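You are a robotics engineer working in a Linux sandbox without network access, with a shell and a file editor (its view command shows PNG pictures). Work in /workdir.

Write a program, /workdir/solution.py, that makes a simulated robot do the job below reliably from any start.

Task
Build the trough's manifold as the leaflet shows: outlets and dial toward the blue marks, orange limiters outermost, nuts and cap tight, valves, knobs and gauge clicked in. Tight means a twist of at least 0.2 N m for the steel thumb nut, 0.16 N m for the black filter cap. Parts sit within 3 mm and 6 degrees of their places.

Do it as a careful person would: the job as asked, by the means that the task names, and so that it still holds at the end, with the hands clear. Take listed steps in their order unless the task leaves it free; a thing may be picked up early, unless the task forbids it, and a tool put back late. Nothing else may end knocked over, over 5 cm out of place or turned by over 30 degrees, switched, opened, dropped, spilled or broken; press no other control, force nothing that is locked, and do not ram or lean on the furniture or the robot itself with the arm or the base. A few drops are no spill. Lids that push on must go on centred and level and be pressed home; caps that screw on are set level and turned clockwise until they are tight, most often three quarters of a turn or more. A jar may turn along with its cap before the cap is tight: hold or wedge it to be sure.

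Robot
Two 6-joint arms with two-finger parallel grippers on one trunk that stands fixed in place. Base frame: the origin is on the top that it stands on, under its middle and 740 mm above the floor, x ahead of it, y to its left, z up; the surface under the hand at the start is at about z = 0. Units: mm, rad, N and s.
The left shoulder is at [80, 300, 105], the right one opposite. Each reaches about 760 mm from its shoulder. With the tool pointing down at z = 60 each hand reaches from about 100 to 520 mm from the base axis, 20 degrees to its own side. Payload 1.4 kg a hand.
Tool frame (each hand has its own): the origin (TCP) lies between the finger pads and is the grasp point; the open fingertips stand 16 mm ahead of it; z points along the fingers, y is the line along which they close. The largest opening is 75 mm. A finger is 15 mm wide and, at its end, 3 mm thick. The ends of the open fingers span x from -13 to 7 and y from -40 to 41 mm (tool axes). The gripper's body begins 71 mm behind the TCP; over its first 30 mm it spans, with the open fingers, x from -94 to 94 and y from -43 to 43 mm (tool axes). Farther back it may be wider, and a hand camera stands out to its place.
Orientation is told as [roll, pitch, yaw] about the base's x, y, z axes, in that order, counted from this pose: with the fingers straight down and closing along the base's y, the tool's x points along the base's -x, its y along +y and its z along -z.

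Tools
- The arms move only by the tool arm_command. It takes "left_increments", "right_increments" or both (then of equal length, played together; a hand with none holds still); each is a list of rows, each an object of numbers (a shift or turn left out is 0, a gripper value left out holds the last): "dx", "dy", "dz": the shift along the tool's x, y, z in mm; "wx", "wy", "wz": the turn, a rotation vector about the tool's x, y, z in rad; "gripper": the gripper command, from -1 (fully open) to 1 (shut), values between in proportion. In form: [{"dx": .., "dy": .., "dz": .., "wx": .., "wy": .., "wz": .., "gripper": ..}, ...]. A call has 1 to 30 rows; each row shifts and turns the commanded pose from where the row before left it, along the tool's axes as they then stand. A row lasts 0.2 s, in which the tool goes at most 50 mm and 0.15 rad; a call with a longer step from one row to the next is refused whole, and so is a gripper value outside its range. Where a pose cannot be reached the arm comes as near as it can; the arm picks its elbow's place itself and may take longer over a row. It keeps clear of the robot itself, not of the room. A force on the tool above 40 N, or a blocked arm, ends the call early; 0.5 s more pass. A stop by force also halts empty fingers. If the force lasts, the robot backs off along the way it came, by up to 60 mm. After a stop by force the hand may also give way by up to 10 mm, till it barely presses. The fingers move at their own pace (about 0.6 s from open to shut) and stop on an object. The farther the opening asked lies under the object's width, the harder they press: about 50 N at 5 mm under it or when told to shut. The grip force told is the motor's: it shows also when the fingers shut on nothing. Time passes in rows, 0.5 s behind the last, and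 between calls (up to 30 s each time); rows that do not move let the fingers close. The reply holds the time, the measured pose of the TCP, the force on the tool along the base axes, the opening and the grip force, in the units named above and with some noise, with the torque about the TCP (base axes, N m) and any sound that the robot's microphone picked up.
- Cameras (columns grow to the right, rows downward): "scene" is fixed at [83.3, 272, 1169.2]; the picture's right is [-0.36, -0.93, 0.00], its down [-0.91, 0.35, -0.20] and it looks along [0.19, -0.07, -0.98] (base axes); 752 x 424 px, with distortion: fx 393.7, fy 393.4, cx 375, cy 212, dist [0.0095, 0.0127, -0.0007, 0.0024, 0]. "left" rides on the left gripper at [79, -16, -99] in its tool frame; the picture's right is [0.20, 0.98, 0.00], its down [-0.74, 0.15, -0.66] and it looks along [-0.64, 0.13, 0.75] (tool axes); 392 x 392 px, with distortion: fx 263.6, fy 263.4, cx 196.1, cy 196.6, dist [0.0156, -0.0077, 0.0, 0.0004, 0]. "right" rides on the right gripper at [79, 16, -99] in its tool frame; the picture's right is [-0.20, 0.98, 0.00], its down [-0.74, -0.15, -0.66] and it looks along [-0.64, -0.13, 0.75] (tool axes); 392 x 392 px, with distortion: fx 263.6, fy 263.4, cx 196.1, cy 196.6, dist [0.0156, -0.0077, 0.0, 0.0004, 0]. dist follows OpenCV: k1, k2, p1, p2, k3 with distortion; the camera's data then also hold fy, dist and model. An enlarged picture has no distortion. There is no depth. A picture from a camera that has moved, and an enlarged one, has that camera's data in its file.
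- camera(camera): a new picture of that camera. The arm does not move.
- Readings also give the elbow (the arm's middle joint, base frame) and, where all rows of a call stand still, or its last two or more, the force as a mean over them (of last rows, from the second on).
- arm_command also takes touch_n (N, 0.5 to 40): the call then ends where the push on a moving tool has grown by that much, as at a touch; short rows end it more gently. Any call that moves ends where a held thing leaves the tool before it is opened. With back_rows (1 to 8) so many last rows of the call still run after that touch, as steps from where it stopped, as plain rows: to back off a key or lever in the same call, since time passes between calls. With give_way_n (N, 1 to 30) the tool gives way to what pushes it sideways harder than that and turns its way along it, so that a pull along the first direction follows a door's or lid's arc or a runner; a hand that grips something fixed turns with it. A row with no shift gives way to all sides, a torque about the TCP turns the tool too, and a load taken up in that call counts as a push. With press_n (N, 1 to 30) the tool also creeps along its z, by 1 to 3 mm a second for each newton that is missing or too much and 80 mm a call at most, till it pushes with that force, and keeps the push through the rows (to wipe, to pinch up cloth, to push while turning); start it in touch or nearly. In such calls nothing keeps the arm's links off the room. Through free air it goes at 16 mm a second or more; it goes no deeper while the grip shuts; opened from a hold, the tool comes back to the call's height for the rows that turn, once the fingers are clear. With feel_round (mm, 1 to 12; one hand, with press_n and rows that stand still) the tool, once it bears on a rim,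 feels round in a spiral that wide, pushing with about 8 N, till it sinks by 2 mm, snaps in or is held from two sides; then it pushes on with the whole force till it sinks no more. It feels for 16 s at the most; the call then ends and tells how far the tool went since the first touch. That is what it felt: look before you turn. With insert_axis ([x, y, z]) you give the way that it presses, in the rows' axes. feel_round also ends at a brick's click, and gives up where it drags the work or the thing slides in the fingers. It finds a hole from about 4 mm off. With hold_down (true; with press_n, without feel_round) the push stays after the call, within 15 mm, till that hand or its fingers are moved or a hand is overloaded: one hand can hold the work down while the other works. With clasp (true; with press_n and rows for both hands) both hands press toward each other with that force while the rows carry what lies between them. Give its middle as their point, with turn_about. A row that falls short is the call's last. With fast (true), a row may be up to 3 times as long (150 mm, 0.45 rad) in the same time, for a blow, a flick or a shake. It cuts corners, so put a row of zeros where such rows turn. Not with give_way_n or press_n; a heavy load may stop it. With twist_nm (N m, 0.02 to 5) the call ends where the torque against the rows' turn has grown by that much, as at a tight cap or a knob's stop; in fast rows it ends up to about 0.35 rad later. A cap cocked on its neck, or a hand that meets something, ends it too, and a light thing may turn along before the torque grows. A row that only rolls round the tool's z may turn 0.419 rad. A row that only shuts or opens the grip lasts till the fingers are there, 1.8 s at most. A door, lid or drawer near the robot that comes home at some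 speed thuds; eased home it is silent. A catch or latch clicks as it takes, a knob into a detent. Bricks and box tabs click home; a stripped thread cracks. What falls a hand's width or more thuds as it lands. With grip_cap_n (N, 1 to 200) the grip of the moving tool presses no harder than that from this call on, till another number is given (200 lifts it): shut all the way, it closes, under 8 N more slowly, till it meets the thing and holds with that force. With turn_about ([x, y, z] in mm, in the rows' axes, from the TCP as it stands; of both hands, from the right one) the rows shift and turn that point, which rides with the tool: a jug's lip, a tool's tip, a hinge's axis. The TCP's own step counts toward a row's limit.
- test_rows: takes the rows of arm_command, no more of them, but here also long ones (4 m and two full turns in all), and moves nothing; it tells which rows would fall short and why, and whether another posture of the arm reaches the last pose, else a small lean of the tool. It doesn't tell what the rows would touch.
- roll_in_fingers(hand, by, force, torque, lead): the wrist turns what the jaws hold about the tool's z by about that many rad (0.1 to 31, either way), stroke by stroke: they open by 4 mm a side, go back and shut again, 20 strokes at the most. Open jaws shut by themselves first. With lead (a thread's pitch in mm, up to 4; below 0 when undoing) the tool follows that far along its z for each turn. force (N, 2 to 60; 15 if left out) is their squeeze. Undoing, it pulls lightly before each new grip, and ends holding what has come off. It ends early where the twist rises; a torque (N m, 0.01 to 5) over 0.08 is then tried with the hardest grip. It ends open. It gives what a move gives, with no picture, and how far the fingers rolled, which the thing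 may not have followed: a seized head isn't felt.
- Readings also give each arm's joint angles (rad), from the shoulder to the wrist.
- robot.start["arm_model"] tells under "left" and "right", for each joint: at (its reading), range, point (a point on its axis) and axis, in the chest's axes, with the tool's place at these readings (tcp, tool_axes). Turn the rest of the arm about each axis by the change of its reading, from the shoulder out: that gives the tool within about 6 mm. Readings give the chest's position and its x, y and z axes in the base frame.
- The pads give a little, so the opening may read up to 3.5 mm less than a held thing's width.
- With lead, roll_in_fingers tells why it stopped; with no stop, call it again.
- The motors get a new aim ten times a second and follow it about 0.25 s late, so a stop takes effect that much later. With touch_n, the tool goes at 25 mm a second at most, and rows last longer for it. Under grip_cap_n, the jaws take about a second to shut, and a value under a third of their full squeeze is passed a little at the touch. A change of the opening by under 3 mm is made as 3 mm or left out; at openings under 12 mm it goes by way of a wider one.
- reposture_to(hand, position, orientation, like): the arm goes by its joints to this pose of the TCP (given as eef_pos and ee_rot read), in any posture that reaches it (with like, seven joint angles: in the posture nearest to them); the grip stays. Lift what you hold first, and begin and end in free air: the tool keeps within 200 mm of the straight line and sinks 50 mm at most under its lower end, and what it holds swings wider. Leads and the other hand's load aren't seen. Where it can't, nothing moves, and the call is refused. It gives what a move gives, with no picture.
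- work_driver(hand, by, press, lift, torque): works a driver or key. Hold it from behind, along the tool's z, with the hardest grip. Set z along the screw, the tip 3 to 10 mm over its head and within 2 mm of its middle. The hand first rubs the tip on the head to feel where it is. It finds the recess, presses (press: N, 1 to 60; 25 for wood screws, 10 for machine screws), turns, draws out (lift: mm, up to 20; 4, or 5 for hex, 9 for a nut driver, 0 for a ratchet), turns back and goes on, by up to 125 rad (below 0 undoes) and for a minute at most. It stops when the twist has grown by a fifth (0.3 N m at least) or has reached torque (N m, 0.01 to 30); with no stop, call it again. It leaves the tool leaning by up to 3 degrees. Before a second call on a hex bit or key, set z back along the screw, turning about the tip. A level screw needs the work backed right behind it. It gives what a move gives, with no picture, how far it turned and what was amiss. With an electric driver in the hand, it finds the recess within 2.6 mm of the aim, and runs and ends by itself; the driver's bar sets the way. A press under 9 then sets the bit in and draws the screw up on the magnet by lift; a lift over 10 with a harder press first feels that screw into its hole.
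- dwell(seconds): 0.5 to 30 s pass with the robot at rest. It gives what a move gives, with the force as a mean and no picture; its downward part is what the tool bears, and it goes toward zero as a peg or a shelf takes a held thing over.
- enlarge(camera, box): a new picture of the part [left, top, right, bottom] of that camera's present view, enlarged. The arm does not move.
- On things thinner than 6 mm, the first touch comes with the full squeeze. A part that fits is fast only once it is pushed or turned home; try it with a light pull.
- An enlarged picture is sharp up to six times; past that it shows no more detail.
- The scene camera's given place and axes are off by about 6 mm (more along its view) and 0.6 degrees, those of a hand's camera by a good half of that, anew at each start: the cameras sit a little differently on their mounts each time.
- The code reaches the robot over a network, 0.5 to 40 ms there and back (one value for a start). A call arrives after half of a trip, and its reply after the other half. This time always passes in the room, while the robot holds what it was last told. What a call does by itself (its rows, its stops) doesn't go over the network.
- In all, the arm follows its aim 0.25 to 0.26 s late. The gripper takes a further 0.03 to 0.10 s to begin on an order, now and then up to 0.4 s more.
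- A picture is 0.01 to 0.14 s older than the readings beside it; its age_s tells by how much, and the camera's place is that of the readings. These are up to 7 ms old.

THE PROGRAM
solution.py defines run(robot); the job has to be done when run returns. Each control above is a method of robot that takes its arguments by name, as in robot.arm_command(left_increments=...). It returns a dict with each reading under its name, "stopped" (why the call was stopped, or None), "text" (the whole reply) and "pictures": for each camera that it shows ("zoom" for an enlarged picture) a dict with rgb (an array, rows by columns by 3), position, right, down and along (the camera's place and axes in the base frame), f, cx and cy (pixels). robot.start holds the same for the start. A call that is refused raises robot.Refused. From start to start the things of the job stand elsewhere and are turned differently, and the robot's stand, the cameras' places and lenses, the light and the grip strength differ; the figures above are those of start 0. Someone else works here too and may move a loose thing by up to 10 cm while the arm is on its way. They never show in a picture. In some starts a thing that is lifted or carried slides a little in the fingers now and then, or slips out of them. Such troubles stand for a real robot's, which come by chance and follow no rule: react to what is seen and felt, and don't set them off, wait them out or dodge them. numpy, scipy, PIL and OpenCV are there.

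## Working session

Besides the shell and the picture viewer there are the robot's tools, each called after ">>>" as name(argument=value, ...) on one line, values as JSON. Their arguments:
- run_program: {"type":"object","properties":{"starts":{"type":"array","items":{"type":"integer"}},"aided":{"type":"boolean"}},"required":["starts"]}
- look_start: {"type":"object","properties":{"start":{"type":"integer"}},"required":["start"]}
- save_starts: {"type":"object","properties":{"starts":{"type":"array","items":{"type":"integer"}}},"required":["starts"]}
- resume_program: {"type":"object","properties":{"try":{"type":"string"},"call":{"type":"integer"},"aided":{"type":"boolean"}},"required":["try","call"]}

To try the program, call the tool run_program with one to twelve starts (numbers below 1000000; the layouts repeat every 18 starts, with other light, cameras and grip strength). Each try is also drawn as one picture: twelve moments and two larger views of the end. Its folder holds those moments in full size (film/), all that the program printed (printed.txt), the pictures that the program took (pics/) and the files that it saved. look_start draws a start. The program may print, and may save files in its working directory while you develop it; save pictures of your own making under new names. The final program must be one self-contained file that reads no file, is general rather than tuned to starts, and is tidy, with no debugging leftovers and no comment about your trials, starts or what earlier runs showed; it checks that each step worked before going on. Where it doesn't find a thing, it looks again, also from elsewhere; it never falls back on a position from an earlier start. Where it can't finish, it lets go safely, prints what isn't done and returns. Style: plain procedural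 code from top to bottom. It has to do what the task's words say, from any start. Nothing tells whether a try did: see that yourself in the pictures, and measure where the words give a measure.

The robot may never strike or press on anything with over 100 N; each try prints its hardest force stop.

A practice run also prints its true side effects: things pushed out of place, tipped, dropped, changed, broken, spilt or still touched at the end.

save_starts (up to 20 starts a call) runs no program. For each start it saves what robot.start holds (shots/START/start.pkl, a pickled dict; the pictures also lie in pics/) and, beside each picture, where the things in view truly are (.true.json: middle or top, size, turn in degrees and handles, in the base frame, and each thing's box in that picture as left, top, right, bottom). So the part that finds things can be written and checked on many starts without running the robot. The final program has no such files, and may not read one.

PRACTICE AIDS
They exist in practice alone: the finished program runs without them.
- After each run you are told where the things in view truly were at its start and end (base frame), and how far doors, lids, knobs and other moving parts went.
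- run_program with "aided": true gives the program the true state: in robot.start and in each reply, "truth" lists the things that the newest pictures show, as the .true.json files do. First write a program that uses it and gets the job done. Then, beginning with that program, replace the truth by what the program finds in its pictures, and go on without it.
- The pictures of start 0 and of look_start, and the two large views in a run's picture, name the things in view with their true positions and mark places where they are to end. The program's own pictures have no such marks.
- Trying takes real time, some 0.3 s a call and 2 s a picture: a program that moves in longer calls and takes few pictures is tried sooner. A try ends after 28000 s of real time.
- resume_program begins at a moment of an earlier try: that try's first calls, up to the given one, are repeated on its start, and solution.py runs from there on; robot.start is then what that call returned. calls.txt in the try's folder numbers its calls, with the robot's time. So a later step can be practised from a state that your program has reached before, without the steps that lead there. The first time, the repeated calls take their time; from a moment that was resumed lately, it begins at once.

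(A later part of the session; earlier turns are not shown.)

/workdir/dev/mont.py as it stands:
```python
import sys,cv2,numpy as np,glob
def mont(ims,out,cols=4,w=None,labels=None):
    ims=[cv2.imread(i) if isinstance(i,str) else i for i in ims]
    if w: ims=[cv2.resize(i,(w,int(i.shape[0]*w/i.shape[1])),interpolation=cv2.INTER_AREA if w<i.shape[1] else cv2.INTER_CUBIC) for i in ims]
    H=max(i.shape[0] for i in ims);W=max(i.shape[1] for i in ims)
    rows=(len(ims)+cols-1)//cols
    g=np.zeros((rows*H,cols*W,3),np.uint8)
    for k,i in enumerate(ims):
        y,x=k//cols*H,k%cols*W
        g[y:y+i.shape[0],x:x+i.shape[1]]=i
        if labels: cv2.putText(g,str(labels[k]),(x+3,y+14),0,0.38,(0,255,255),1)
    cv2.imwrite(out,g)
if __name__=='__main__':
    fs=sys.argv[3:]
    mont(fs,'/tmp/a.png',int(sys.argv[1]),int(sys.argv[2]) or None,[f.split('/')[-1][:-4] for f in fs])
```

```bash
cd /workdir; cat src/p7*.py src/p8*.py
```

```text
# ---------------------------------------------------------------- choosing grips

# For each kind: its width in the fingers, the squeeze, and how far up it the fingertips end from above.
GRIPS = {"limiter": (15.7, 25, 9), "knob": (35, 50, 4), "cap": (37, 24, 13), "filter": (19, 20, 26),
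         "valve": (24, 50, 13), "nut": (25, 45, 19.5), "gauge": (40, 50, 34), "pipe": (24.6, 50, 31)}
# How far up its axis the fingers cross a part that lies, and how far past the axis their tips go.
CROSSING = {"limiter": (12, 4), "knob": (10, 4), "cap": (18, 5.5), "filter": (28, 5.5),
            "valve": (19, 5.5), "nut": (27.5, 5.5), "gauge": (42, 5.5)}
HOVER = 42


def grip(point, lean, depth, width, cost, frame=np.eye(3)):
    """The tool's pose in a part's axes, its fingertips by depth past a point; lean 0 comes from above."""
    R = frame @ rot(1, -np.radians(lean)) @ DOWN
    return Record(p=point + R[:, 2] * (depth - 16), R=R, width=width, cost=cost)


def flipped(grips):
    """The grips, and the same with the camera on the other side."""
    return grips + [Record(**dict(vars(g), R=g.R @ rot(2, np.pi))) for g in grips]


def grips_for(part):
    """The grips that suit the way in which a part rests."""
    kind, (width, _, tips), tall = part.kind, GRIPS[part.kind], SIZES[part.kind][0]
    if kind == "pipe":
        return [grip(np.array([0, OUTLET_Y[0], tips + abs(lean) / 7]), lean, 0, width,
                     0.9 * np.sin(yaw) ** 2 + abs(lean) / 60, rot(2, yaw))
                for yaw in np.radians(np.arange(0, 360, 15)) for lean in (0, -12, -24)]
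    if is_upright(part.R):
        return [grip((tips + 5 + 5.5 * np.sin(np.radians(abs(lean)))) * Z, lean, 5, width, abs(lean) / 25)
                for lean in (0, -10, -20, -30, -38, -45)]
    crossing, depth = CROSSING[kind]
    if is_upright(-part.R):
        width = 15 if kind == "nut" else width
        return flipped([grip((tall - crossing) * Z, lean, depth, width, 0) for lean in range(115, 156, 5)])
    grips = [grip(crossing * Z, lean, depth, width, 0) for lean in range(35, 130, 5)]
    if kind == "gauge":
        grips += [grip(crossing * Z, lean, depth, width, 0.1, rot(0, spin))
                  for lean in range(45, 136, 15) for spin in (-0.9, -0.45, 0.45, 0.9)]
    else:
        grips += [grip(tall / 2 * Z, lean, 4.5, tall, 0.6, rot(0, np.pi / 2)) for lean in range(45, 136, 15)]
    return flipped(grips)


def is_upright(R):
    return R[2, 2] > 0.8


def has_fallen_over(part):
    """Whether a part has to be set on the bench another way up before it can be used."""
    return is_upright(-part.R) or RESTING[part.kind][0][0] == 0 and not is_upright(part.R)


def spun(p, R, step=10):
    """A pose, turned about its own z in steps, with no cost for any of them."""
    turns = R @ rot(2, np.radians(np.arange(0, 360, step)))
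    return Record(p=np.tile(p, (len(turns), 1)), R=turns, cost=np.zeros(len(turns)))


def only(p, R):
    return Record(p=p[None], R=R[None], cost=np.zeros(1))


def same_poses(part):
    """The poses that can't be told from the part's own."""
    if part.kind in ("pipe", "gauge"):
        return only(part.p, part.R)
    if abs(part.R[2, 2]) > 0.8:
        return spun(part.p, part.R)
    spins = np.array([0, -0.18, 0.18, -0.36, 0.36])
    return Record(p=np.tile(part.p, (5, 1)), R=part.R @ rot(2, spins), cost=1.5 * abs(spins))


def merits(arm, part, poses, grips, play):
    """For each pose of a part and each grip: how well the arm can come down to it, from above 0 to 3.

    After setbacks chance has a say in it, so that other grips get their turn.
    """
    merit = np.zeros((len(poses.p), len(grips)))
    for width in {g.width for g in grips}:
        some = [i for i, g in enumerate(grips) if g.width == width]
        p = poses.p[:, None] + apply(poses.R[:, None], [grips[i].p for i in some])
        R = poses.R[:, None] @ np.array([grips[i].R for i in some])
        q = solve(arm, p, R)
        margin = joint_margin(arm, q)
        good = margin > 0.025
        if good.any():
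            q = np.linspace(q[good], over(arm, q[good], HOVER), 3)
            gap = clearance(arm, q, width + play, skip=[part]).min(0)
            room = clearance(arm, q[0] - SHOULDER_JOINT * 0.02, width + play + 8, skip=[part])
            value = 1 + np.minimum(margin[good] / 0.25, 1) + np.clip(np.minimum(room / 9, gap / 2.5), 0, 1)
            merit[np.ix_(np.arange(len(p)), some)] += np.bincount(np.flatnonzero(good), value * (gap > 0.8),
                                                                  good.size).reshape(good.shape)
    costs = poses.cost[:, None] + [g.cost for g in grips]
    costs = costs + world.unrest * (world.random.random(merit.shape) + world.random.random() - 0.5)
    return np.where(merit > 0, np.maximum(merit - costs, 0.01), 0)


def best_move(arm, part, starts, goals, grips):
    """The best way for an arm to take a part from one of the starts to one of the goals, or None."""
    taking = merits(arm, part, starts, grips, 16)
    usable = np.flatnonzero(taking.any(0))
    if not len(usable):
        return None
    taking, grips = taking[:, usable], [grips[i] for i in usable]
    setting = merits(arm, part, goals, grips, 8)
    if is_upright(goals.R[0]) and not is_upright(starts.R[0]):
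        setting *= [abs(g.R[2, 1]) < 0.01 for g in grips]
    merit = np.minimum(taking.max(0), setting.max(0)) * (0.7 + 0.05 * (taking.max(0) + setting.max(0)))
    if not merit.any():
        return None
    g = merit.argmax()
    i, j = taking[:, g].argmax(), setting[:, g].argmax()
    return Record(arm=arm, part=part, grip=grips[g], merit=merit[g],
                  start=(starts.p[i], starts.R[i]), goal=(goals.p[j], goals.R[j]))


def best_of(moves):
    return max(filter(None, moves), key=lambda move: move.merit, default=None)


def direct_move(part, goals):
    return best_of(best_move(arm, part, same_poses(part), goals, grips_for(part)) for arm in world.arms)


def free_spots(part):
    """Points of the bench with room for a part, the roomiest first."""
    points = GRID[::8, ::8].reshape(-1, 3)
    points = points[on_bench(points) & (points[:, 0] > 130)]
    room = np.minimum(block_gaps(points + 5 * Z, obstacles([part])), room_gaps(points + 99 * Z))
    room = np.minimum(room, 70) - 0.12 * abs(np.min([length(points - arm.base) for arm in world.arms], 0) - 310)
    spots = []
    for i in np.argsort(-room):
        if room[i] > 22 and all(length(points[i] - spot) > 55 for spot in spots):
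            spots.append(points[i])
    return spots


def relay_move(part, goals, enough):
    """A move to a free spot on the bench from which the part can then be taken on, or None."""
    best, ways = None, RESTING[part.kind]
    tilt, height = ways[1] if is_upright(-part.R) and ways[0][0] == 0 else ways[0]
    for spot in free_spots(part)[:40]:
        for p, R in resting_poses(part.kind, spot, tilt, height)[::2]:
            staged = Record(**dict(vars(part), p=p, R=R))
            world.parts[:] = [staged if other is part else other for other in world.parts]
            onward = Record(merit=3) if has_fallen_over(staged) else direct_move(staged, goals)
            world.parts[:] = [part if other is staged else other for other in world.parts]
            if onward and (best is None or onward.merit > best.merit):
                move = direct_move(part, same_poses(staged))
                if move:
                    move.merit = min(move.merit, onward.merit)
                    best = best_of([best, move])
        if best and best.merit > enough:
            break
    return best


# ---------------------------------------------------------------- taking parts

def levelled(R):
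    """A lying part's axes, turned about its z so that its x points down."""
    return R @ rot(2, heading(-R[2]))


def note_rest(part, p, R):
    """Keeps where a part rests on the bench."""
    if part.kind == "pipe":
        R = rot(2, heading(R[:, 0]))
    elif abs(R[2, 2]) > 0.95 and part.kind != "gauge":
        R = np.eye(3) if R[2, 2] > 0 else DOWN
    elif abs(R[2, 2]) < 0.8:
        R = levelled(R)
    part.p, part.R, part.seat, part.trusted = p, R, None, False


def close_up_of(arm, kind, p, R, spare):
    if kind == "pipe":
        return close_up(arm, p + R @ [0, OUTLET_Y[0], 40], 110)
    return close_up(arm, middle_of(kind, p, R), length(SIZES[kind]) / 2 + spare)


def seen_at(arm, kind, p, R, within=8, covers=(), height_doubt=1.5):
    """The fit of a part in a close-up of the pose at which it is expected."""
    view = close_up_of(arm, kind, p, R, 6 + within)
    tilt = 0.012 if abs(R[2, 2]) > 0.95 else 0.04
    fit = find_shape(view, SHAPES[kind], [(p, R)], within, [6, 6, height_doubt, tilt, tilt, 0.1], covers)
    trace("  see", kind, fit.p - p, round(fit.share, 2), round(fit.colour, 2), round(fit.count))
    return fit


def lose(part, last):
    """Notes that a part is somewhere near the place where it last was."""
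    part.p, part.last = None, last * [1, 1, 0]


def photograph(point):
    """Takes new photos of the bench round a point."""
    world.photos = []
    for arm in world.arms:
        sweep(arm, bench_cells(point, 300), 4, world.pipe)


def search(part):
    """Looks for a part that is not where it was, first near that place, then all over. Tells whether it is found."""
    if part.kind == "pipe":
        photograph(part.last)
        find_pipe()
        return True
    near, far = sorted(world.arms, key=lambda arm: length(arm.base - part.last))
    for arm, radius, count in [(near, 40, 2), (far, 40, 1), (near, 200, 4), (far, 200, 3),
                               (near, 2000, 12), (far, 2000, 12)]:
        world.sightings = []
        sweep(arm, bench_cells(part.last, radius), count, part)
        for sighting in sorted(world.sightings, key=lambda s: -s.weight):
            p, R = sighted_pose(sighting)
            if sighting.kind == part.kind and not is_known(middle_of(part.kind, p, R)):
                trace("  found", part.kind, p, sighting.tilt, [(s.tilt, round(s.weight)) for s in world.sightings])
                note_rest(part, p, R)
                return True
    return False


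def gripped(pose, grip):
    """The tool's pose for a grip on a part at a pose."""
    return pose[0] + pose[1] @ grip.p, pose[1] @ grip.R


def come_near(arm, p, R, opening=None):
    """Takes the hand to a little way before a pose, from where its camera sees what lies there."""
    backs = np.array([p - back * R[:, 2] + lift * Z for back, lift in ((42, 4), (30, 16), (15, 30))])
    q, gap = room_for(arm, backs, R, max(arm.width, opening or 0), load_balls(arm))
    q = q[(gap > 3) & (joint_margin(arm, q) > 0.01)]
    travel(arm, q[0] if len(q) else over(arm, solve(arm, p, R), HOVER), opening)
    rest(0.5)


def come_down(arm, p, R):
    poise(arm, p, R, 8, 2)
    sink(arm, p[2])
    trace("  down", (arm.p - p) @ R)


def shut_on(arm, part, width):
    """Shuts the fingers and checks that they have met something of that width."""
    set_opening(arm, 0, GRIPS[part.kind][1])
    trace("  gripped", part.kind, arm.width, arm.squeeze)
    if abs(arm.width + 1.5 - width) > 4:
        raise Trouble("the fingers missed the %s" % part.kind)


def take(move):
    """Looks at a part from near by, grips it and lifts it."""
    arm, part, grip = move.arm, move.part, move.grip
    trace(part.kind, arm.name, round(move.merit, 1), part.p, round(tilt_of(part.R)), round(tilt_of(move.goal[1])), round(tilt_of(-move.start[1] @ move.grip.R)), round(tilt_of(-move.goal[1] @ move.grip.R)), world.reply["t"])
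    come_near(arm, *gripped(move.start, grip), grip.width + 16)
    fit = seen_at(arm, part.kind, part.p, part.R)
    if not is_clear(fit):
        lose(part, part.p)
        raise Trouble("the %s is not where it had been" % part.kind)
    before = part.R
    note_rest(part, fit.p, fit.R)
    start = part.p, part.R @ before.T @ move.start[1]
    come_down(arm, *gripped(start, grip))
    lose(part, part.p)
    shut_on(arm, part, grip.width)
    arm.held = Record(part=part, p=(start[0] - arm.p) @ arm.R, R=arm.R.T @ start[1], width=arm.width, origin=start)
    rise(arm, HOVER)
    rest(0.5)
    measure_held(arm)


def held_pose(arm):
    return arm.p + arm.R @ arm.held.p, arm.R @ arm.held.R


def hand_pose(arm, p, R):
    """The tool's pose that puts the held part at a pose."""
    R = R @ arm.held.R.T
    return p - R @ arm.held.p, R


def is_empty(arm):
    return arm.width < 0.5 * arm.held.width


def measure_held(arm):
    """Sees how the part sits in the fingers, in which it may have slid or turned."""
    held, kind = arm.held, arm.held.part.kind
    if is_empty(arm):
        raise Trouble("the %s slipped out of the fingers" % kind)
    view = close_up_of(arm, kind, *held_pose(arm), 12)
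    view.p, view.R = (view.p - view.tool_p) @ view.tool_R, view.tool_R.T @ view.R
    view.tool_p, view.tool_R = np.zeros(3), np.eye(3)
    spread = [3, 3, 3, 0.03, 0.06, 0.03]
    fit = find_shape(view, SHAPES[kind], [(held.p, held.R)], 6, spread)
    if fit.share < 0.7:
        turns = rot(1, np.arange(-0.6, 0.61, 0.15))
        slid = find_shape(view, SHAPES[kind], [(12 * Z + T @ (held.p - 12 * Z), T @ held.R) for T in turns], 14, spread)
        fit = slid if slid.share > fit.share + 0.08 else fit
    trace("  held", fit.p - held.p, (turn_vector(fit.R @ held.R.T) * 1000).round(), round(fit.share, 2), round(fit.count), arm.width)
    if fit.share < 0.45:
        raise Trouble("the %s sits badly in the fingers" % kind)
    held.p, held.R = fit.p, fit.R


# ---------------------------------------------------------------- setting parts down

def let_go(arm, spare=11):
    """Opens the fingers a little and goes up."""
    if arm.held:
        part = arm.held.part
        part.p, part.R = held_pose(arm)
    if arm.squeeze > 4:
        set_opening(arm, min(arm.width + spare, 75))
    arm.held = None
    rise(arm, HOVER)
    rest(0.5)


def lay_down(arm, p, R):
    """Sets the held part on the bench, where it may roll and so has to be looked for anew."""
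    part = arm.held.part
    travel(arm, over(arm, solve(arm, *hand_pose(arm, p, R)), HOVER))
    rest(0.5)
    measure_held(arm)
    hand_p, hand_R = hand_pose(arm, p, R)
    poise(arm, hand_p, hand_R, 8, 5)
    sink(arm, hand_p[2] - 1.5, tries=2)
    let_go(arm, 15)
    lose(part, part.p)


def fetch(parts, goals):
    """Gets one of these parts into a hand that can take it to one of the goals. Returns that move."""
    for _ in range(5):
        found = [part for part in parts if part.p is not None or search(part)]
        move = best_of(direct_move(part, goals) for part in found if not has_fallen_over(part))
        relay = None
        if move is None or move.merit < 1.5:
            relay = best_of(relay_move(part, goals, 2.0) for part in ([move.part] if move else found))
        if relay and (move is None or relay.merit > move.merit + 0.3):
            take(relay)
            lay_down(relay.arm, *relay.goal)
        elif move:
            take(move)
            return move
        else:
            break
    raise Trouble("no %s can be taken to its place" % parts[0].kind)


# ---------------------------------------------------------------- setting parts in

# For each kind: how far past the rim of its site the hand takes it, and the depth that shows it to be in.
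DEPTHS = {"pipe": (24, 18), "nut": (10, 7.5), "filter": (18, 12), "cap": (4.5, 3.8),
          "limiter": (6, 4.3), "valve": (6, 4.3), "knob": (8, 5.5), "gauge": (6, 4.3)}


def assembly(with_board=False):
    """All that has been set on the board and can be seen, as (shape, p, R)."""
    built = [(SHAPES[part.kind], part.p, part.R) for part in world.parts if part.placed and part.kind != "limiter"]
    return built + [(SHAPES["board"], world.board.p, world.board.R)] * with_board


def site_at(y, z):
    """A point on the line through the studs, with the shape of the things round it."""
    point, R = on_board(0, y, z), world.board.R
    things = assembly(with_board=y in LUG_Y or not world.pipe.placed)
    form = joined([(form, (p - point) @ R, R.T @ axes) for form, p, axes in things], 200)
    return Record(form=form, p=point, R=R, expected=point, doubt=5, radius=52, feet=np.zeros((1, 3)))


def measure_site(arm, site, cover):
    """Corrects a site's pose by a close-up, to agree with where this hand is taken to be. Tells whether it is known."""
    view = close_up(arm, site.p, site.radius)
    spread = [site.doubt, site.doubt, min(site.doubt, 2), 0.005, 0.005, 0.007]
    fit = find_shape(view, site.form, [(site.expected, world.board.R)], 2 * site.doubt, spread, [cover])
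    trace("  site", fit.p - site.p, (turn_vector(fit.R @ site.R.T) * 1000).round(), round(fit.share, 2), round(fit.count))
    if fit.share > 0.45 and fit.count > 26:
        site.p, site.R = fit.p, fit.R
        if site.doubt > 1:
            site.expected, site.doubt = fit.p, 1
    return site.doubt == 1


def find_site(arm, site, cover):
    if not measure_site(arm, site, cover):
        world.board.in_doubt = True
        raise Trouble("the board is not where it had been")


def depths_in(arm, site):
    """How far each foot of the held part has gone below a site."""
    p, R = held_pose(arm)
    return (site.p - p + site.feet @ (site.R - R).T)[:, 2]


def rock(arm):
    """Turns the held pipe to and fro about the upright, so that a lug that bears on its stud slips over it."""
    turns = rot(2, 0.09 * np.sin(np.arange(1, 25) * np.pi / 6) * np.linspace(0.6, 1, 24))
    glide(arm, solve(arm, arm.p, turns @ arm.R), push=0.7 * WEIGHTS["pipe"])


def stir(arm):
    """Slides the held part round on a rim under a light push, so that it drops in."""
    angles = np.arange(1, 25) * np.pi / 4
    way = apply(rot(2, angles), X) * 5 * np.sin(angles / 6)[:, None]
    glide(arm, solve(arm, arm.p + way, arm.R), push=2.5)


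def lower_in(arm, site, depth):
    """Lowers the held part by depth into a site, as far as it goes lightly. Returns the depth reached."""
    entry = min(depth, 6)
    sink(arm, arm.p[2] + depths_in(arm, site).mean() - entry, tries=2)
    trace("  entry", depths_in(arm, site))
    if depths_in(arm, site).min() > 3 and depth > entry + 1:
        glide(arm, line_to(arm, arm.p + (depths_in(arm, site).mean() - depth) * Z, step=4), push=1, stride=5)
        trace("  depth", depths_in(arm, site))
    return depths_in(arm, site).min()


def set_in(arm, site, R):
    """Lowers the held part into a site, and tries anew where it stays on the rim."""
    kind = arm.held.part.kind
    depth, needed = DEPTHS[kind]
    come_near(arm, *hand_pose(arm, site.p, R))
    for offset in (0, 0, 2 * X, -2 * X, 2 * Y, -2 * Y):
        for within in (4, 1):
            measure_held(arm)
            find_site(arm, site, (SHAPES[kind], *held_pose(arm)))
            poise(arm, *hand_pose(arm, site.p + offset, site.R @ world.board.R.T @ R), 7, within)
        if lower_in(arm, site, depth) > needed:
            return
        trace("  stir")
        rock(arm) if kind == "pipe" else stir(arm)
        if lower_in(arm, site, depth) > needed:
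            return
        rise(arm, 14 + depths_in(arm, site).max())
        needed -= 0.3
    raise Trouble("the %s does not go in" % kind)
```

```bash
cd /workdir; cat src/p9*.py; cat dev/dbg.py dev/h.py dev/sv.py dev/s0.py; cat /tmp/c2.py
```

```text
# ---------------------------------------------------------------- setting parts on their sites

# For each kind, from the board's top: the rim that its foot passes, where the foot then rests, and where it ends.
HEIGHTS = {"pipe": (24, 0, 0), "nut": (24, 11.5, 4.3), "filter": (53, 26, 26), "cap": (53, 48.7, 44),
           "limiter": (54, 26, 26), "valve": (54, 46, 45), "knob": (82, 73, 72), "gauge": (54, 46, 45)}


def stand(part, y, height):
    """Notes that a part stands upright on the line through the studs."""
    yaw = heading(part.R[:, 0]) if part.kind == "gauge" else heading(world.board.R[:, 0])
    part.seat, part.p, part.R = (y, height), on_board(0, y, height), rot(2, yaw)


def seen_standing(arm, part, site):
    """Tells whether a part shows on its measured site, and notes its height and its turn there."""
    (y, height), (_, loose, home) = part.seat, HEIGHTS[part.kind]
    fit = seen_at(arm, part.kind, site.p, part.R, 5, [(site.form, site.p, site.R)], 3)
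    ray = unit(fit.p - camera_pose(arm, arm.read)[0])
    off = fit.p - site.p
    off -= ray * (off[:2] @ ray[:2]) / (ray[:2] @ ray[:2] + 0.05)
    trace("  stands", off, round(height + off[2], 1), round(tilt_of(fit.R), 1), round(np.degrees(heading(fit.R[:, 0] @ site.R)), 1))
    if fit.share < 0.5 or fit.colour < 0.15 or length(off[:2]) > 2.5 or not home - 4 < height + off[2] < loose + 4:
        return False
    part.R = world.board.R @ site.R.T @ fit.R
    stand(part, y, height + off[2])
    site.p = site.p + off[2] * Z
    return True


def check_standing(part, arm=None, highest=np.inf):
    """Makes sure that a part stands on its site, by a look from where the hand is and by others if need be."""
    for from_way in [None] * (arm is not None) + [Z, unit(Z - 0.6 * X)]:
        arm = arm if from_way is None else look_at(part.p, 150, from_way)
        site = site_at(*part.seat)
        if measure_site(arm, site, (SHAPES[part.kind], part.p, part.R)) and seen_standing(arm, part, site):
            if part.seat[1] < highest:
                return
    if part.seat[1] < highest:
        world.board.in_doubt = site.doubt > 1
        lose(part, part.p)
    raise Trouble("the %s does not sit in its place" % part.kind)


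def set_on(step):
    """Brings a part to its site and lets go of it there."""
    rim, loose, _ = HEIGHTS[step.kind]
    goals = spun(on_board(0, step.y, rim - DEPTHS[step.kind][0]), world.board.R)
    move = fetch(loose_parts(step.kind, step.colour), goals)
    set_in(move.arm, site_at(step.y, rim), move.goal[1])
    let_go(move.arm)
    step.part, step.arm = move.part, move.arm
    stand(step.part, step.y, loose)


def set_pipe_on(step):
    """Sets the pipe over both studs, its outlets toward the blue marks."""
    pipe = world.pipe
    move = fetch([pipe], only(world.board.p, world.board.R))
    site = site_at(0, HEIGHTS["pipe"][0])
    site.radius, site.feet = 150, np.outer(LUG_Y, Y)
    set_in(move.arm, site, world.board.R)
    let_go(move.arm)
    stand(pipe, 0, 0)
    for y in LUG_Y:
        arm, site = look_at(on_board(0, y, 10), 170, unit(Z - 0.7 * X)), site_at(y, 0)
        site.radius = 80
        find_site(arm, site, (SHAPES["pipe"], pipe.p, pipe.R))
        form = joined([(SHAPES["pipe"], -y * Y, np.eye(3))])
        fit = find_shape(close_up(arm, site.p, 80), form, [(site.p, site.R)], 8, [4, 4, 2, 0.01, 0.01, 0.02])
        trace("  lug", fit.p - site.p, round(fit.share, 2), round(fit.count))
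        if fit.share < 0.45 or length(fit.p - site.p) > 5.5:
            raise Trouble("the pipe does not lie over both studs")
    step.part = pipe


# ---------------------------------------------------------------- screwing and pressing

YAW_STEP = 0.13
# For each threaded kind: its pitch, the turn in rad that is more than enough, and the twist in N m that it needs.
THREADS = {"nut": (1.0, 70, 0.2), "cap": (1.5, 35, 0.16)}


def grip_point(part, foot):
    return foot + (GRIPS[part.kind][2] + 16) * Z


def turning_runs(part, foot, width):
    """The runs of yaws through which an open hand can turn clockwise round a standing part."""
    runs, p = [], grip_point(part, foot)
    for arm in world.arms:
        yaws = heading(p - arm.base) + np.arange(2, -2.01, -YAW_STEP)
        q, gap = room_for(arm, p, rot(2, yaws) @ DOWN, width + 11, skip=[part])
        margin = joint_margin(arm, q)
        ends = np.flatnonzero(np.diff(np.r_[False, (gap > 1.5) & (margin > 0.04), False]))
        ease = np.minimum(gap / 9, 1) + np.minimum(margin / 0.3, 1) - length(p - arm.base) / 500
        ease += world.unrest * world.random.random(len(yaws))
        runs += [Record(arm=arm, yaws=yaws[a:b], ease=ease[a:b]) for a, b in ends.reshape(-1, 2)]
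    if not runs:
        raise Trouble("no hand can reach the %s from above" % part.kind)
    return runs


def come_over(arm, part, yaw, width):
    """Brings the open hand over a standing part and sees its site. Returns the point at which to grip it.

    A part that does not show from there is looked for once; if it is nowhere else, the grip will tell.
    """
    come_near(arm, grip_point(part, part.p), rot(2, yaw) @ DOWN, width + 11)
    site = site_at(*part.seat)
    find_site(arm, site, (SHAPES[part.kind], part.p, part.R))
    if not seen_standing(arm, part, site) and not part.trusted:
        part.trusted = True
        check_standing(part)
        return come_over(arm, part, yaw, width)
    return grip_point(part, site.p)


def twist_of(arm):
    """The twist against a clockwise turn in N m, as told and as the lag of the roll joint shows it."""
    return np.array([world.reply[arm.name + "_ft_torque"][2], (arm.aim - arm.read)[5] * STIFFNESS[5] / 1000])


def turn_stroke(arm, part, p, yaws, lowest):
    """Turns the open hand back, grips and turns clockwise. Returns how often the twist was felt to be enough.

    The grip point p follows the part: down its thread, and sideways to where it has drawn the hand.
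    """
    (width, _, _), (pitch, _, needed) = GRIPS[part.kind], THREADS[part.kind]
    path = solve(arm, p, rot(2, yaws) @ DOWN)
    glide(arm, np.vstack([path[path[:, 5] < arm.q[5]][::-1], path[:2]]))
    if length(arm.p - p) > 2.5:
        settle(arm, path[1])
        glide(arm, path[2:3])
    idle, felt, places = twist_of(arm), 0, [p.copy()]
    trace("   idle", arm.p - p)
    shut_on(arm, part, width)
    for piece in np.array_split(yaws[3:], len(yaws) // 8 + 1):
        p[2] = max(p[2] - pitch * len(piece) * YAW_STEP / (2 * np.pi), lowest)
        try:
            glide(arm, solve(arm, p, rot(2, piece) @ DOWN), push=2)
        except Trouble:
            felt += (twist_of(arm) - idle)[0] > 1.1 * needed
            break
        trace("   twist", (twist_of(arm) - idle) * 100, idle * 100, arm.p - p)
        places.append(arm.p)
        felt += (twist_of(arm) - idle).min() > 1.1 * needed
        if felt == 2:
            break
    set_opening(arm, width + 11)
    p[:2] += 0.5 * (np.mean(places, 0) - p)[:2]
    return felt


def screw_tight(part):
    """Turns a nut or the cap down until it sits on its seat and the twist is enough."""
    width, home, enough = GRIPS[part.kind][0], HEIGHTS[part.kind][2], THREADS[part.kind][1]
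    runs = turning_runs(part, on_board(0, part.seat[0], home), width)
    run = max(runs, key=lambda run: len(run.yaws) + run.ease.mean() + 9 * world.unrest * world.random.random())
    arm, yaws = run.arm, run.yaws
    trace("screw", part.kind, arm.name, len(yaws))
    if len(yaws) < 7:
        raise Trouble("there is no room to turn the %s" % part.kind)
    p = come_over(arm, part, yaws[len(yaws) // 2], width)
    lowest, felt = p[2] - part.seat[1] + home, 0
    come_down(arm, p, rot(2, yaws[len(yaws) // 2]) @ DOWN)
    for _ in range(int(enough / YAW_STEP / (len(yaws) - 3))):
        felt += turn_stroke(arm, part, p, yaws, lowest)
        if felt >= 2:
            break
    let_go(arm)
    stand(part, part.seat[0], home + p[2] - lowest)
    if felt < 2:
        raise Trouble("the %s is not tight" % part.kind)
    check_standing(part, arm, home + 2.7)


def press_home(arm, part):
    """Presses the gripped part down until it clicks, tries it with a light pull and lets go."""
    q, world.heard = arm.q.copy(), ""
    for force in (8, 14, 20, 25, 30, 34):
        push_down(arm, q, force)
        clicked = "snap" in world.heard or "click" in world.heard
        if clicked:
            break
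    push_down(arm, q, 0)
    q, height = arm.q.copy(), arm.p[2]
    push_down(arm, q, -3)
    fast = arm.p[2] - height < 3.5
    trace("  pressed", force, clicked, round(arm.p[2] - height, 1))
    push_down(arm, q, 0)
    let_go(arm)
    if not (clicked or fast):
        raise Trouble("the %s did not click in" % part.kind)
    check_standing(part, arm)


def click_in(part):
    """Grips a valve or knob from above and presses it home."""
    width = GRIPS[part.kind][0]
    run = max(turning_runs(part, part.p, width), key=lambda run: run.ease.max())
    yaw = run.yaws[run.ease.argmax()]
    come_down(run.arm, come_over(run.arm, part, yaw, width), rot(2, yaw) @ DOWN)
    shut_on(run.arm, part, width)
    press_home(run.arm, part)


# ---------------------------------------------------------------- the gauge

def find_dial(gauge):
    """Looks at one face of the standing gauge, and makes its x point out of the white dial."""
    head = gauge.p + 42 * Z
    arm = look_at(head, 170, unit(0.8 * Z - gauge.R[:, 0] * np.sign(gauge.R[0, 0] + 1e-9)))
    site = site_at(*gauge.seat)
    find_site(arm, site, (SHAPES["gauge"], gauge.p, gauge.R))
    if not seen_standing(arm, gauge, site):
        check_standing(gauge)
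        raise Trouble("the gauge was not seen")
    view = close_up(arm, site.p + 42 * Z, 30)
    side = unit(view.p - head) @ gauge.R[:, 0]
    face = apply(rot(0, np.arange(12) * np.pi / 6), [10.8 * np.sign(side), 0, 9])
    pixels = project(view, site.p + 42 * Z + face @ gauge.R.T)
    white = sample(colours_of(arm, view.rgb)["white"], pixels[None]).mean()
    trace("  dial", round(side, 2), round(white, 2))
    if abs(side) < 0.3:
        raise Trouble("the gauge's face was not seen")
    if (white > 0.4) != (side > 0):
        gauge.R = gauge.R @ rot(2, np.pi)


def dial_miss(gauge):
    """The turn that would bring the dial toward the blue marks."""
    return wrap(heading(-world.board.R[:, 0]) - heading(gauge.R[:, 0]))


def gauge_grips(gauge):
    """The ways to grip the standing gauge across its faces or its rim, and how far each can turn it."""
    grips = []
    for width, quarter in ((21.4, 1), (40, 0)):
        for run in turning_runs(gauge, gauge.p, 40):
            for yaw in heading(gauge.R[:, 0]) + np.arange(quarter - 6, 7, 2) * np.pi / 2:
                if run.yaws[-1] <= yaw <= run.yaws[0]:
                    for miss in dial_miss(gauge) + np.array([-2, 0, 2]) * np.pi:
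                        by = np.clip(yaw + miss, run.yaws[-1], run.yaws[0]) - yaw
                        cost = 9 * abs(miss - by) + 0.1 * abs(by) + width / 100 - 0.1 * run.ease.mean()
                        grips.append(Record(arm=run.arm, yaw=yaw, width=width, by=by, cost=cost))
    if not grips:
        raise Trouble("no hand can turn the gauge")
    return grips


def aim_gauge(gauge):
    """Turns the gauge in its socket until the dial faces the marks, then presses it home."""
    find_dial(gauge)
    for _ in range(6):
        grip = min(gauge_grips(gauge), key=lambda grip: grip.cost)
        arm, before = grip.arm, dial_miss(gauge)
        p = come_over(arm, gauge, grip.yaw, grip.width)
        trace("gauge", arm.name, round(grip.yaw, 2), grip.width, round(grip.by, 2), round(before, 3), round(dial_miss(gauge), 3))
        come_down(arm, p, rot(2, grip.yaw - wrap(dial_miss(gauge) - before)) @ DOWN)
        shut_on(arm, gauge, grip.width)
        yaws = grip.yaw + np.linspace(0, grip.by, int(abs(grip.by) / YAW_STEP) + 2)
        glide(arm, solve(arm, p, rot(2, yaws[1:]) @ DOWN))
        gauge.R = rot(2, grip.by + wrap(dial_miss(gauge) - before)) @ gauge.R
        if abs(dial_miss(gauge)) < 0.02:
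            press_home(arm, gauge)
            break
        let_go(arm)
    else:
        raise Trouble("the gauge does not turn")
    find_dial(gauge)
    if abs(dial_miss(gauge)) > 0.08:
        raise Trouble("the dial does not face the marks")


# ---------------------------------------------------------------- the job

def leaflet_steps():
    order = [("pipe", "brass", 0)] + [("nut", "grey", y) for y in LUG_Y]
    order += [("filter", "grey", FILTER_Y), ("cap", "black", FILTER_Y)]
    order += [("limiter", colour, y) for colour, y in zip(("orange", "green", "green", "orange"), OUTLET_Y)]
    order += [("valve", "grey", y) for y in OUTLET_Y] + [("knob", "blue", y) for y in OUTLET_Y]
    order += [("gauge", "black", GAUGE_Y)]
    return [Record(kind=kind, colour=colour, y=y, part=None) for kind, colour, y in order]


def do_step(step):
    """Sets a part on its site, unless it stands there already, and fastens it."""
    if step.part is not None and step.part.p is None and not search(step.part):
        stand(step.part, step.y, HEIGHTS[step.kind][1])
    if step.part is None or step.part.seat is None:
        step.part = None
        set_pipe_on(step) if step.kind == "pipe" else set_on(step)
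    if step.kind in THREADS:
        screw_tight(step.part)
    elif step.kind in ("valve", "knob"):
        click_in(step.part)
    elif step.kind == "gauge":
        aim_gauge(step.part)
    elif step.kind != "pipe":
        check_standing(step.part, None if world.unrest else step.arm)
    stand(step.part, step.y, HEIGHTS[step.kind][2])
    step.part.placed = True


def find_board_again():
    """Finds the board with all that stands on it after it has been moved."""
    before = world.board
    photograph(before.p)
    find_board()
    measure_board()
    for part in world.parts:
        if part.p is not None and part.seat and length(part.p - before.p - before.R @ np.r_[0, part.seat]) < 1:
            part.p, part.R = on_board(0, *part.seat), world.board.R @ before.R.T @ part.R


def free_hands():
    """Leaves both hands empty and in free air; what is still held goes back to where it was taken."""
    rest(1.5)
    for arm in world.arms:
        if arm.held and is_empty(arm):
            lose(arm.held.part, arm.p)
            arm.held = None
        if clearance(arm, arm.q, arm.width, load_balls(arm)) < 15:
            rise(arm, HOVER) if arm.held else let_go(arm)
        if arm.held:
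            lay_down(arm, *arm.held.origin)


def persist(action, *arguments):
    """Does something, and begins it anew from a safe state where it goes wrong."""
    for attempt in range(10):
        world.unrest = min(0.25 * attempt, 1)
        try:
            if attempt:
                free_hands()
                if world.board is not None and world.board.in_doubt:
                    find_board_again()
            return action(*arguments)
        except Trouble as trouble:
            print("Setback:", trouble)
    raise Trouble("too many setbacks")


def stand_clear():
    free_hands()
    for arm in world.arms:
        park(arm)


def run(robot):
    set_up(robot)
    steps = leaflet_steps()
    try:
        persist(survey)
        while steps:
            persist(do_step, steps[0])
            steps.pop(0)
        print("The manifold is built.")
    except Trouble:
        print("Not done:", ", ".join("%s %s" % (step.colour, step.kind) for step in steps))
    try:
        persist(stand_clear)
    except Trouble:
        print("The hands could not be drawn back.")


# ================= development only
import pickle, time, os, glob, traceback
np.set_printoptions(precision=1, suppress=True, linewidth=200)
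LOG, MOVES = [], []
_out = open('trace.txt', 'w', buffering=1)
_print = print
def trace(*a): _print(*a, file=_out)
def print(*a): _print(*a); trace('!!', *a, '@', world.reply['t'], 'pic', len(LOG))
_view_of = view_of
def view_of(arm, picture):
    v = _view_of(arm, picture)
    pic = dict(picture); pic['rgb'] = cv2.imencode('.jpg', picture['rgb'], [cv2.IMWRITE_JPEG_QUALITY, 97, cv2.IMWRITE_JPEG_SAMPLING_FACTOR, cv2.IMWRITE_JPEG_SAMPLING_FACTOR_444])[1]
    LOG.append(dict(arm=arm.name, pic=pic, width=arm.width, errors=arm.errors.copy(), wood=arm.wood.copy(), t=world.reply['t'], tag=getattr(world, 'tag', None),
                    held=arm.held and (arm.held.part.kind, arm.held.p, arm.held.R)))
    v.index = len(LOG) - 1
    return v
_close_up = close_up
def close_up(*a, **k):
    v = _close_up(*a, **k); LOG[-1]['range'] = v.range
    return v
_find_shape = find_shape
def find_shape(view, form, poses, within, spread, covers=(), tries=3):
    fit = _find_shape(view, form, poses, within, spread, covers, tries)
    LOG[view.index].setdefault('fits', []).append(dict(form=form, poses=poses if len(poses) < 12 else poses[:1], within=within, spread=spread, covers=covers, fit=fit, cam=(view.p, view.R, view.tool_p, view.tool_R)))
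    if world.pipe is not None: _out.write('#%d' % view.index)
    return fit
_take_readings = take_readings
def take_readings(reply):
    _take_readings(reply)
    MOVES.append(dict({k: v for k, v in reply.items() if k != 'pictures'}, aims=[a.aim for a in world.arms], reads=[a.read for a in world.arms], tag=getattr(world, 'tag', None)))
    for l in reply['text'].split('\n'):
        if l.startswith('heard'): trace('   ', l)
def frozen():
    return {k: v for k, v in vars(world).items() if k not in ('robot', 'photos', 'heard')}
def save():
    pickle.dump(dict(world=frozen(), log=LOG, moves=MOVES), open('log.pkl', 'wb'))
def _key(r): return np.r_[r['t'], r['left_eef_pos'], r['right_eef_pos']]
def checkpoint(name):
    rest(0.5)
    run = os.path.basename(os.getcwd())
    trace('=== CHECKPOINT', name, 't', world.reply['t'], 'cpu', round(time.process_time()))
    pickle.dump((_key(world.reply), pickle.dumps(frozen())), open(f'/workdir/ck/{run}_{name}.pkl', 'wb'))
def begin(robot):
    """True if resumed"""
    if robot.start.get('t', 0) < 1:
        set_up(robot); return False
    found = [(pickle.load(open(f, 'rb')), f) for f in sorted(glob.glob('/workdir/ck/*_%s_*.pkl' % os.path.basename(os.getcwd()).split('_')[1]))[::-1]]
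    (key, data), f = min(found, key=lambda x: length(x[0][0] - _key(robot.start)))
    _print('resumed', f, length(key - _key(robot.start)).round(1))
    assert length(key - _key(robot.start)) < 3
    vars(world).update(pickle.loads(data)); world.robot = robot; world.photos = []; world.heard = ''
    take_readings(robot.start)
    return True
LIMIT = 99
def run(robot):
    try:
        if not begin(robot):
            world.steps = leaflet_steps(); persist(survey)
        done = 0
        while world.steps and done < LIMIT:
            checkpoint('%02d%s' % (18 - len(world.steps), world.steps[0].kind))
            persist(do_step, world.steps[0]); world.steps.pop(0); done += 1
        checkpoint('%02dend' % (18 - len(world.steps)))
        print('BUILT' if not world.steps else 'LIMIT')
    except Trouble:
        print('NOT DONE', len(world.steps), world.steps[0].kind)
    except Exception:
        print(traceback.format_exc()[-700:])
    finally:
        save()
    try: persist(stand_clear)
    except Trouble: print('not clear')
"""offline harness"""
import pickle,sys,glob,json,time
sys.path.insert(0,'/workdir/dev')
for _f in sorted(glob.glob('/workdir/src/p*.py')): exec(compile(open(_f).read(),_f,'exec'))
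from mont import mont
trace=print
np.set_printoptions(precision=2,suppress=True,linewidth=220)
TRUTH=pickle.load(open('/workdir/dev/truth18.pkl','rb'))
def boot(s):
    d=pickle.load(open(f'/workdir/shots/{s%18}/start.pkl','rb'))
    set_up(Record(start=d)); return world.arms
def armof(n): return world.arms[n=='right']
def overlay(view,items,scale=1):
    im=cv2.resize(view.rgb[:,:,::-1].copy(),None,fx=scale,fy=scale,interpolation=cv2.INTER_CUBIC)
    for item in items:
        pts,px,n=outline(view,*item)
        if len(px)==0: continue
        pl,cl=edges_near(view,px,n,2);met=((abs(pl)<1.4)&(cl>0)).any(1)
        for u,ok in zip(px,met):
            cv2.circle(im,tuple(np.rint(((u+.5)*scale-.5)*16).astype(int)),16,(0,255,0) if ok else (0,0,255),-1,cv2.LINE_AA,4)
    return im

PAL=dict(blue=(255,0,0),green=(0,255,0),orange=(0,80,255),brass=(0,220,255),white=(255,255,255),black=(160,0,160))
def classmap(view):
    m=colours_of(view.arm,cv2.GaussianBlur(view.rgb,(0,0),0.8));im=np.zeros(view.rgb.shape,np.float32)+m['grey'][...,None]*110
    for k,c in PAL.items(): im=im*(1-m[k][...,None])+m[k][...,None]*c
    return im.astype(np.uint8)
def load(run):
    d=pickle.load(open(f'/workdir/runs/{run}/log.pkl','rb'))
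    vars(world).clear();vars(world).update(d['world']);world.log=d['log'];world.moves=d['moves'];world.photos=[];return d['log']
def loadck(name):
    vars(world).clear();vars(world).update(pickle.loads(pickle.load(open(f'/workdir/ck/{name}.pkl','rb'))[1]));world.photos=[]
def fitview(i,k=-1,scale=1):
    v=getview(i);f=world.log[i]['fits'][k];v.p,v.R,v.tool_p,v.tool_R=f['cam'];return v,f
def fitimg(i,k=-1):
    if 'fits' not in world.log[i]: return getview(i).rgb[:,:,::-1].copy()
    v,f=fitview(i,k);return overlay(v,[(f['form'],f['fit'].p,f['fit'].R,f['covers'])])
def sheet(idx,cols=4,w=None,out='/tmp/a.png'): mont([fitimg(i) for i in idx],out,cols,w,[str(i%len(world.log)) for i in idx])
def getview(i,keep=False):
    e=world.log[i];arm=armof(e['arm']);arm.width=e['width'];arm.wood=e['wood']
    if not keep: arm.errors=e['errors'].copy()
    v=view_of(arm,dict(e['pic'],rgb=cv2.imdecode(e['pic']['rgb'],1)));v.index=i;v.tag=e['tag'];v.range=e.get('range',220 if v.f>270 else 300);return v

KN={'mesh filter':'filter','flow limiter':'limiter','thumb nut':'nut','filter cap':'cap','valve head':'valve','valve knob':'knob','gauge':'gauge'}
def truth_of(s): return [(k,np.array(t['centre']),t) for t in TRUTH[s%18] for n,k in KN.items() if n in t['name']]
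import sys; sys.path.insert(0,'/workdir/dev')
from h import *
import re
for f in sorted(glob.glob(f'/workdir/ck/{sys.argv[1]}_*_00*.pkl'),key=lambda f:int(re.search(r'start(\d+)',f)[1])):
    n=f.split('/')[-1][:-4]; s=int(re.search(r'start(\d+)',f)[1]); loadck(n)
    T=truth_of(s); A=[];B=[];miss=[]
    Rb=world.board.R
    for p in world.parts:
        if p.kind=='pipe': continue
        if p.p is None: miss.append(p.kind); continue
        m=middle_of(p.kind,p.p,p.R)@Rb; c=[t for k,t,_ in T if k==p.kind and length((t-m)[:2])<25]
        if c: A.append(m[:2]);B.append(c[0][:2])
    A,B=np.array(A),np.array(B)
    r=least_squares(lambda x:(A@rot(2,x[2])[:2,:2].T+x[:2]-B).ravel(),np.zeros(3),loss='soft_l1')
    e=length(r.fun.reshape(-1,2))
    print(s,len(A),'shift',r.x[:2].round(),'boardyaw',round(heading(Rb[:,0])*1000),'resid yaw',round(r.x[2]*1000),'res',e.mean().round(1),e.max().round(1),miss,[ (a.errors[:6]*1000).round().astype(int).tolist() for a in world.arms])
LIMIT = 0
import sys; sys.path.insert(0,'dev')
from h import *
np.set_printoptions(precision=1)
for s in (1,2,3,4,6,8,9,12,13,14,15,16):
    loadck(f'032_start{s}_00end'); T=truth_of(s); Rb=world.board.R
    for arm in world.arms:
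        S=[];G=[]
        for g in world.sightings:
            if g.arm is arm and g.landmark:
                m=middle_of(g.kind,*sighted_pose(g))@Rb
                c=[t for k,t,_ in T if k==g.kind and length((t-m)[:2])<25]
                if c: S.append(g);G.append(c[0])
        G=np.array(G);reads=np.array([g.read for g in S]);seen=np.array([g.seen for g in S]);h=np.array([g.height for g in S])
        out=[]
        for sp in (1e-3,20):
            def f(x):
                e=ERROR_MEAN+ERROR_SPREAD*x[:18]
                p,R=camera_pose(arm,reads,e);p=p+np.r_[x[18:20]*sp,0];rays=apply(R,seen);sc=(h-p[:,2])/rays[:,2]
                return np.r_[((p+rays*sc[:,None]-G)[:,:2]/0.7).ravel(),(sc-1)/0.005,x]
            r=least_squares(f,np.zeros(20),loss='soft_l1')
            e=length(r.fun[:2*len(S)].reshape(-1,2))*0.7
            out.append(f'med {np.median(e):.1f} cost {r.cost:.0f} shift {r.x[18:]*sp} q0 {r.x[0]*10:.0f}')
        print(s,arm.name[0],len(S),' | '.join(out))
```

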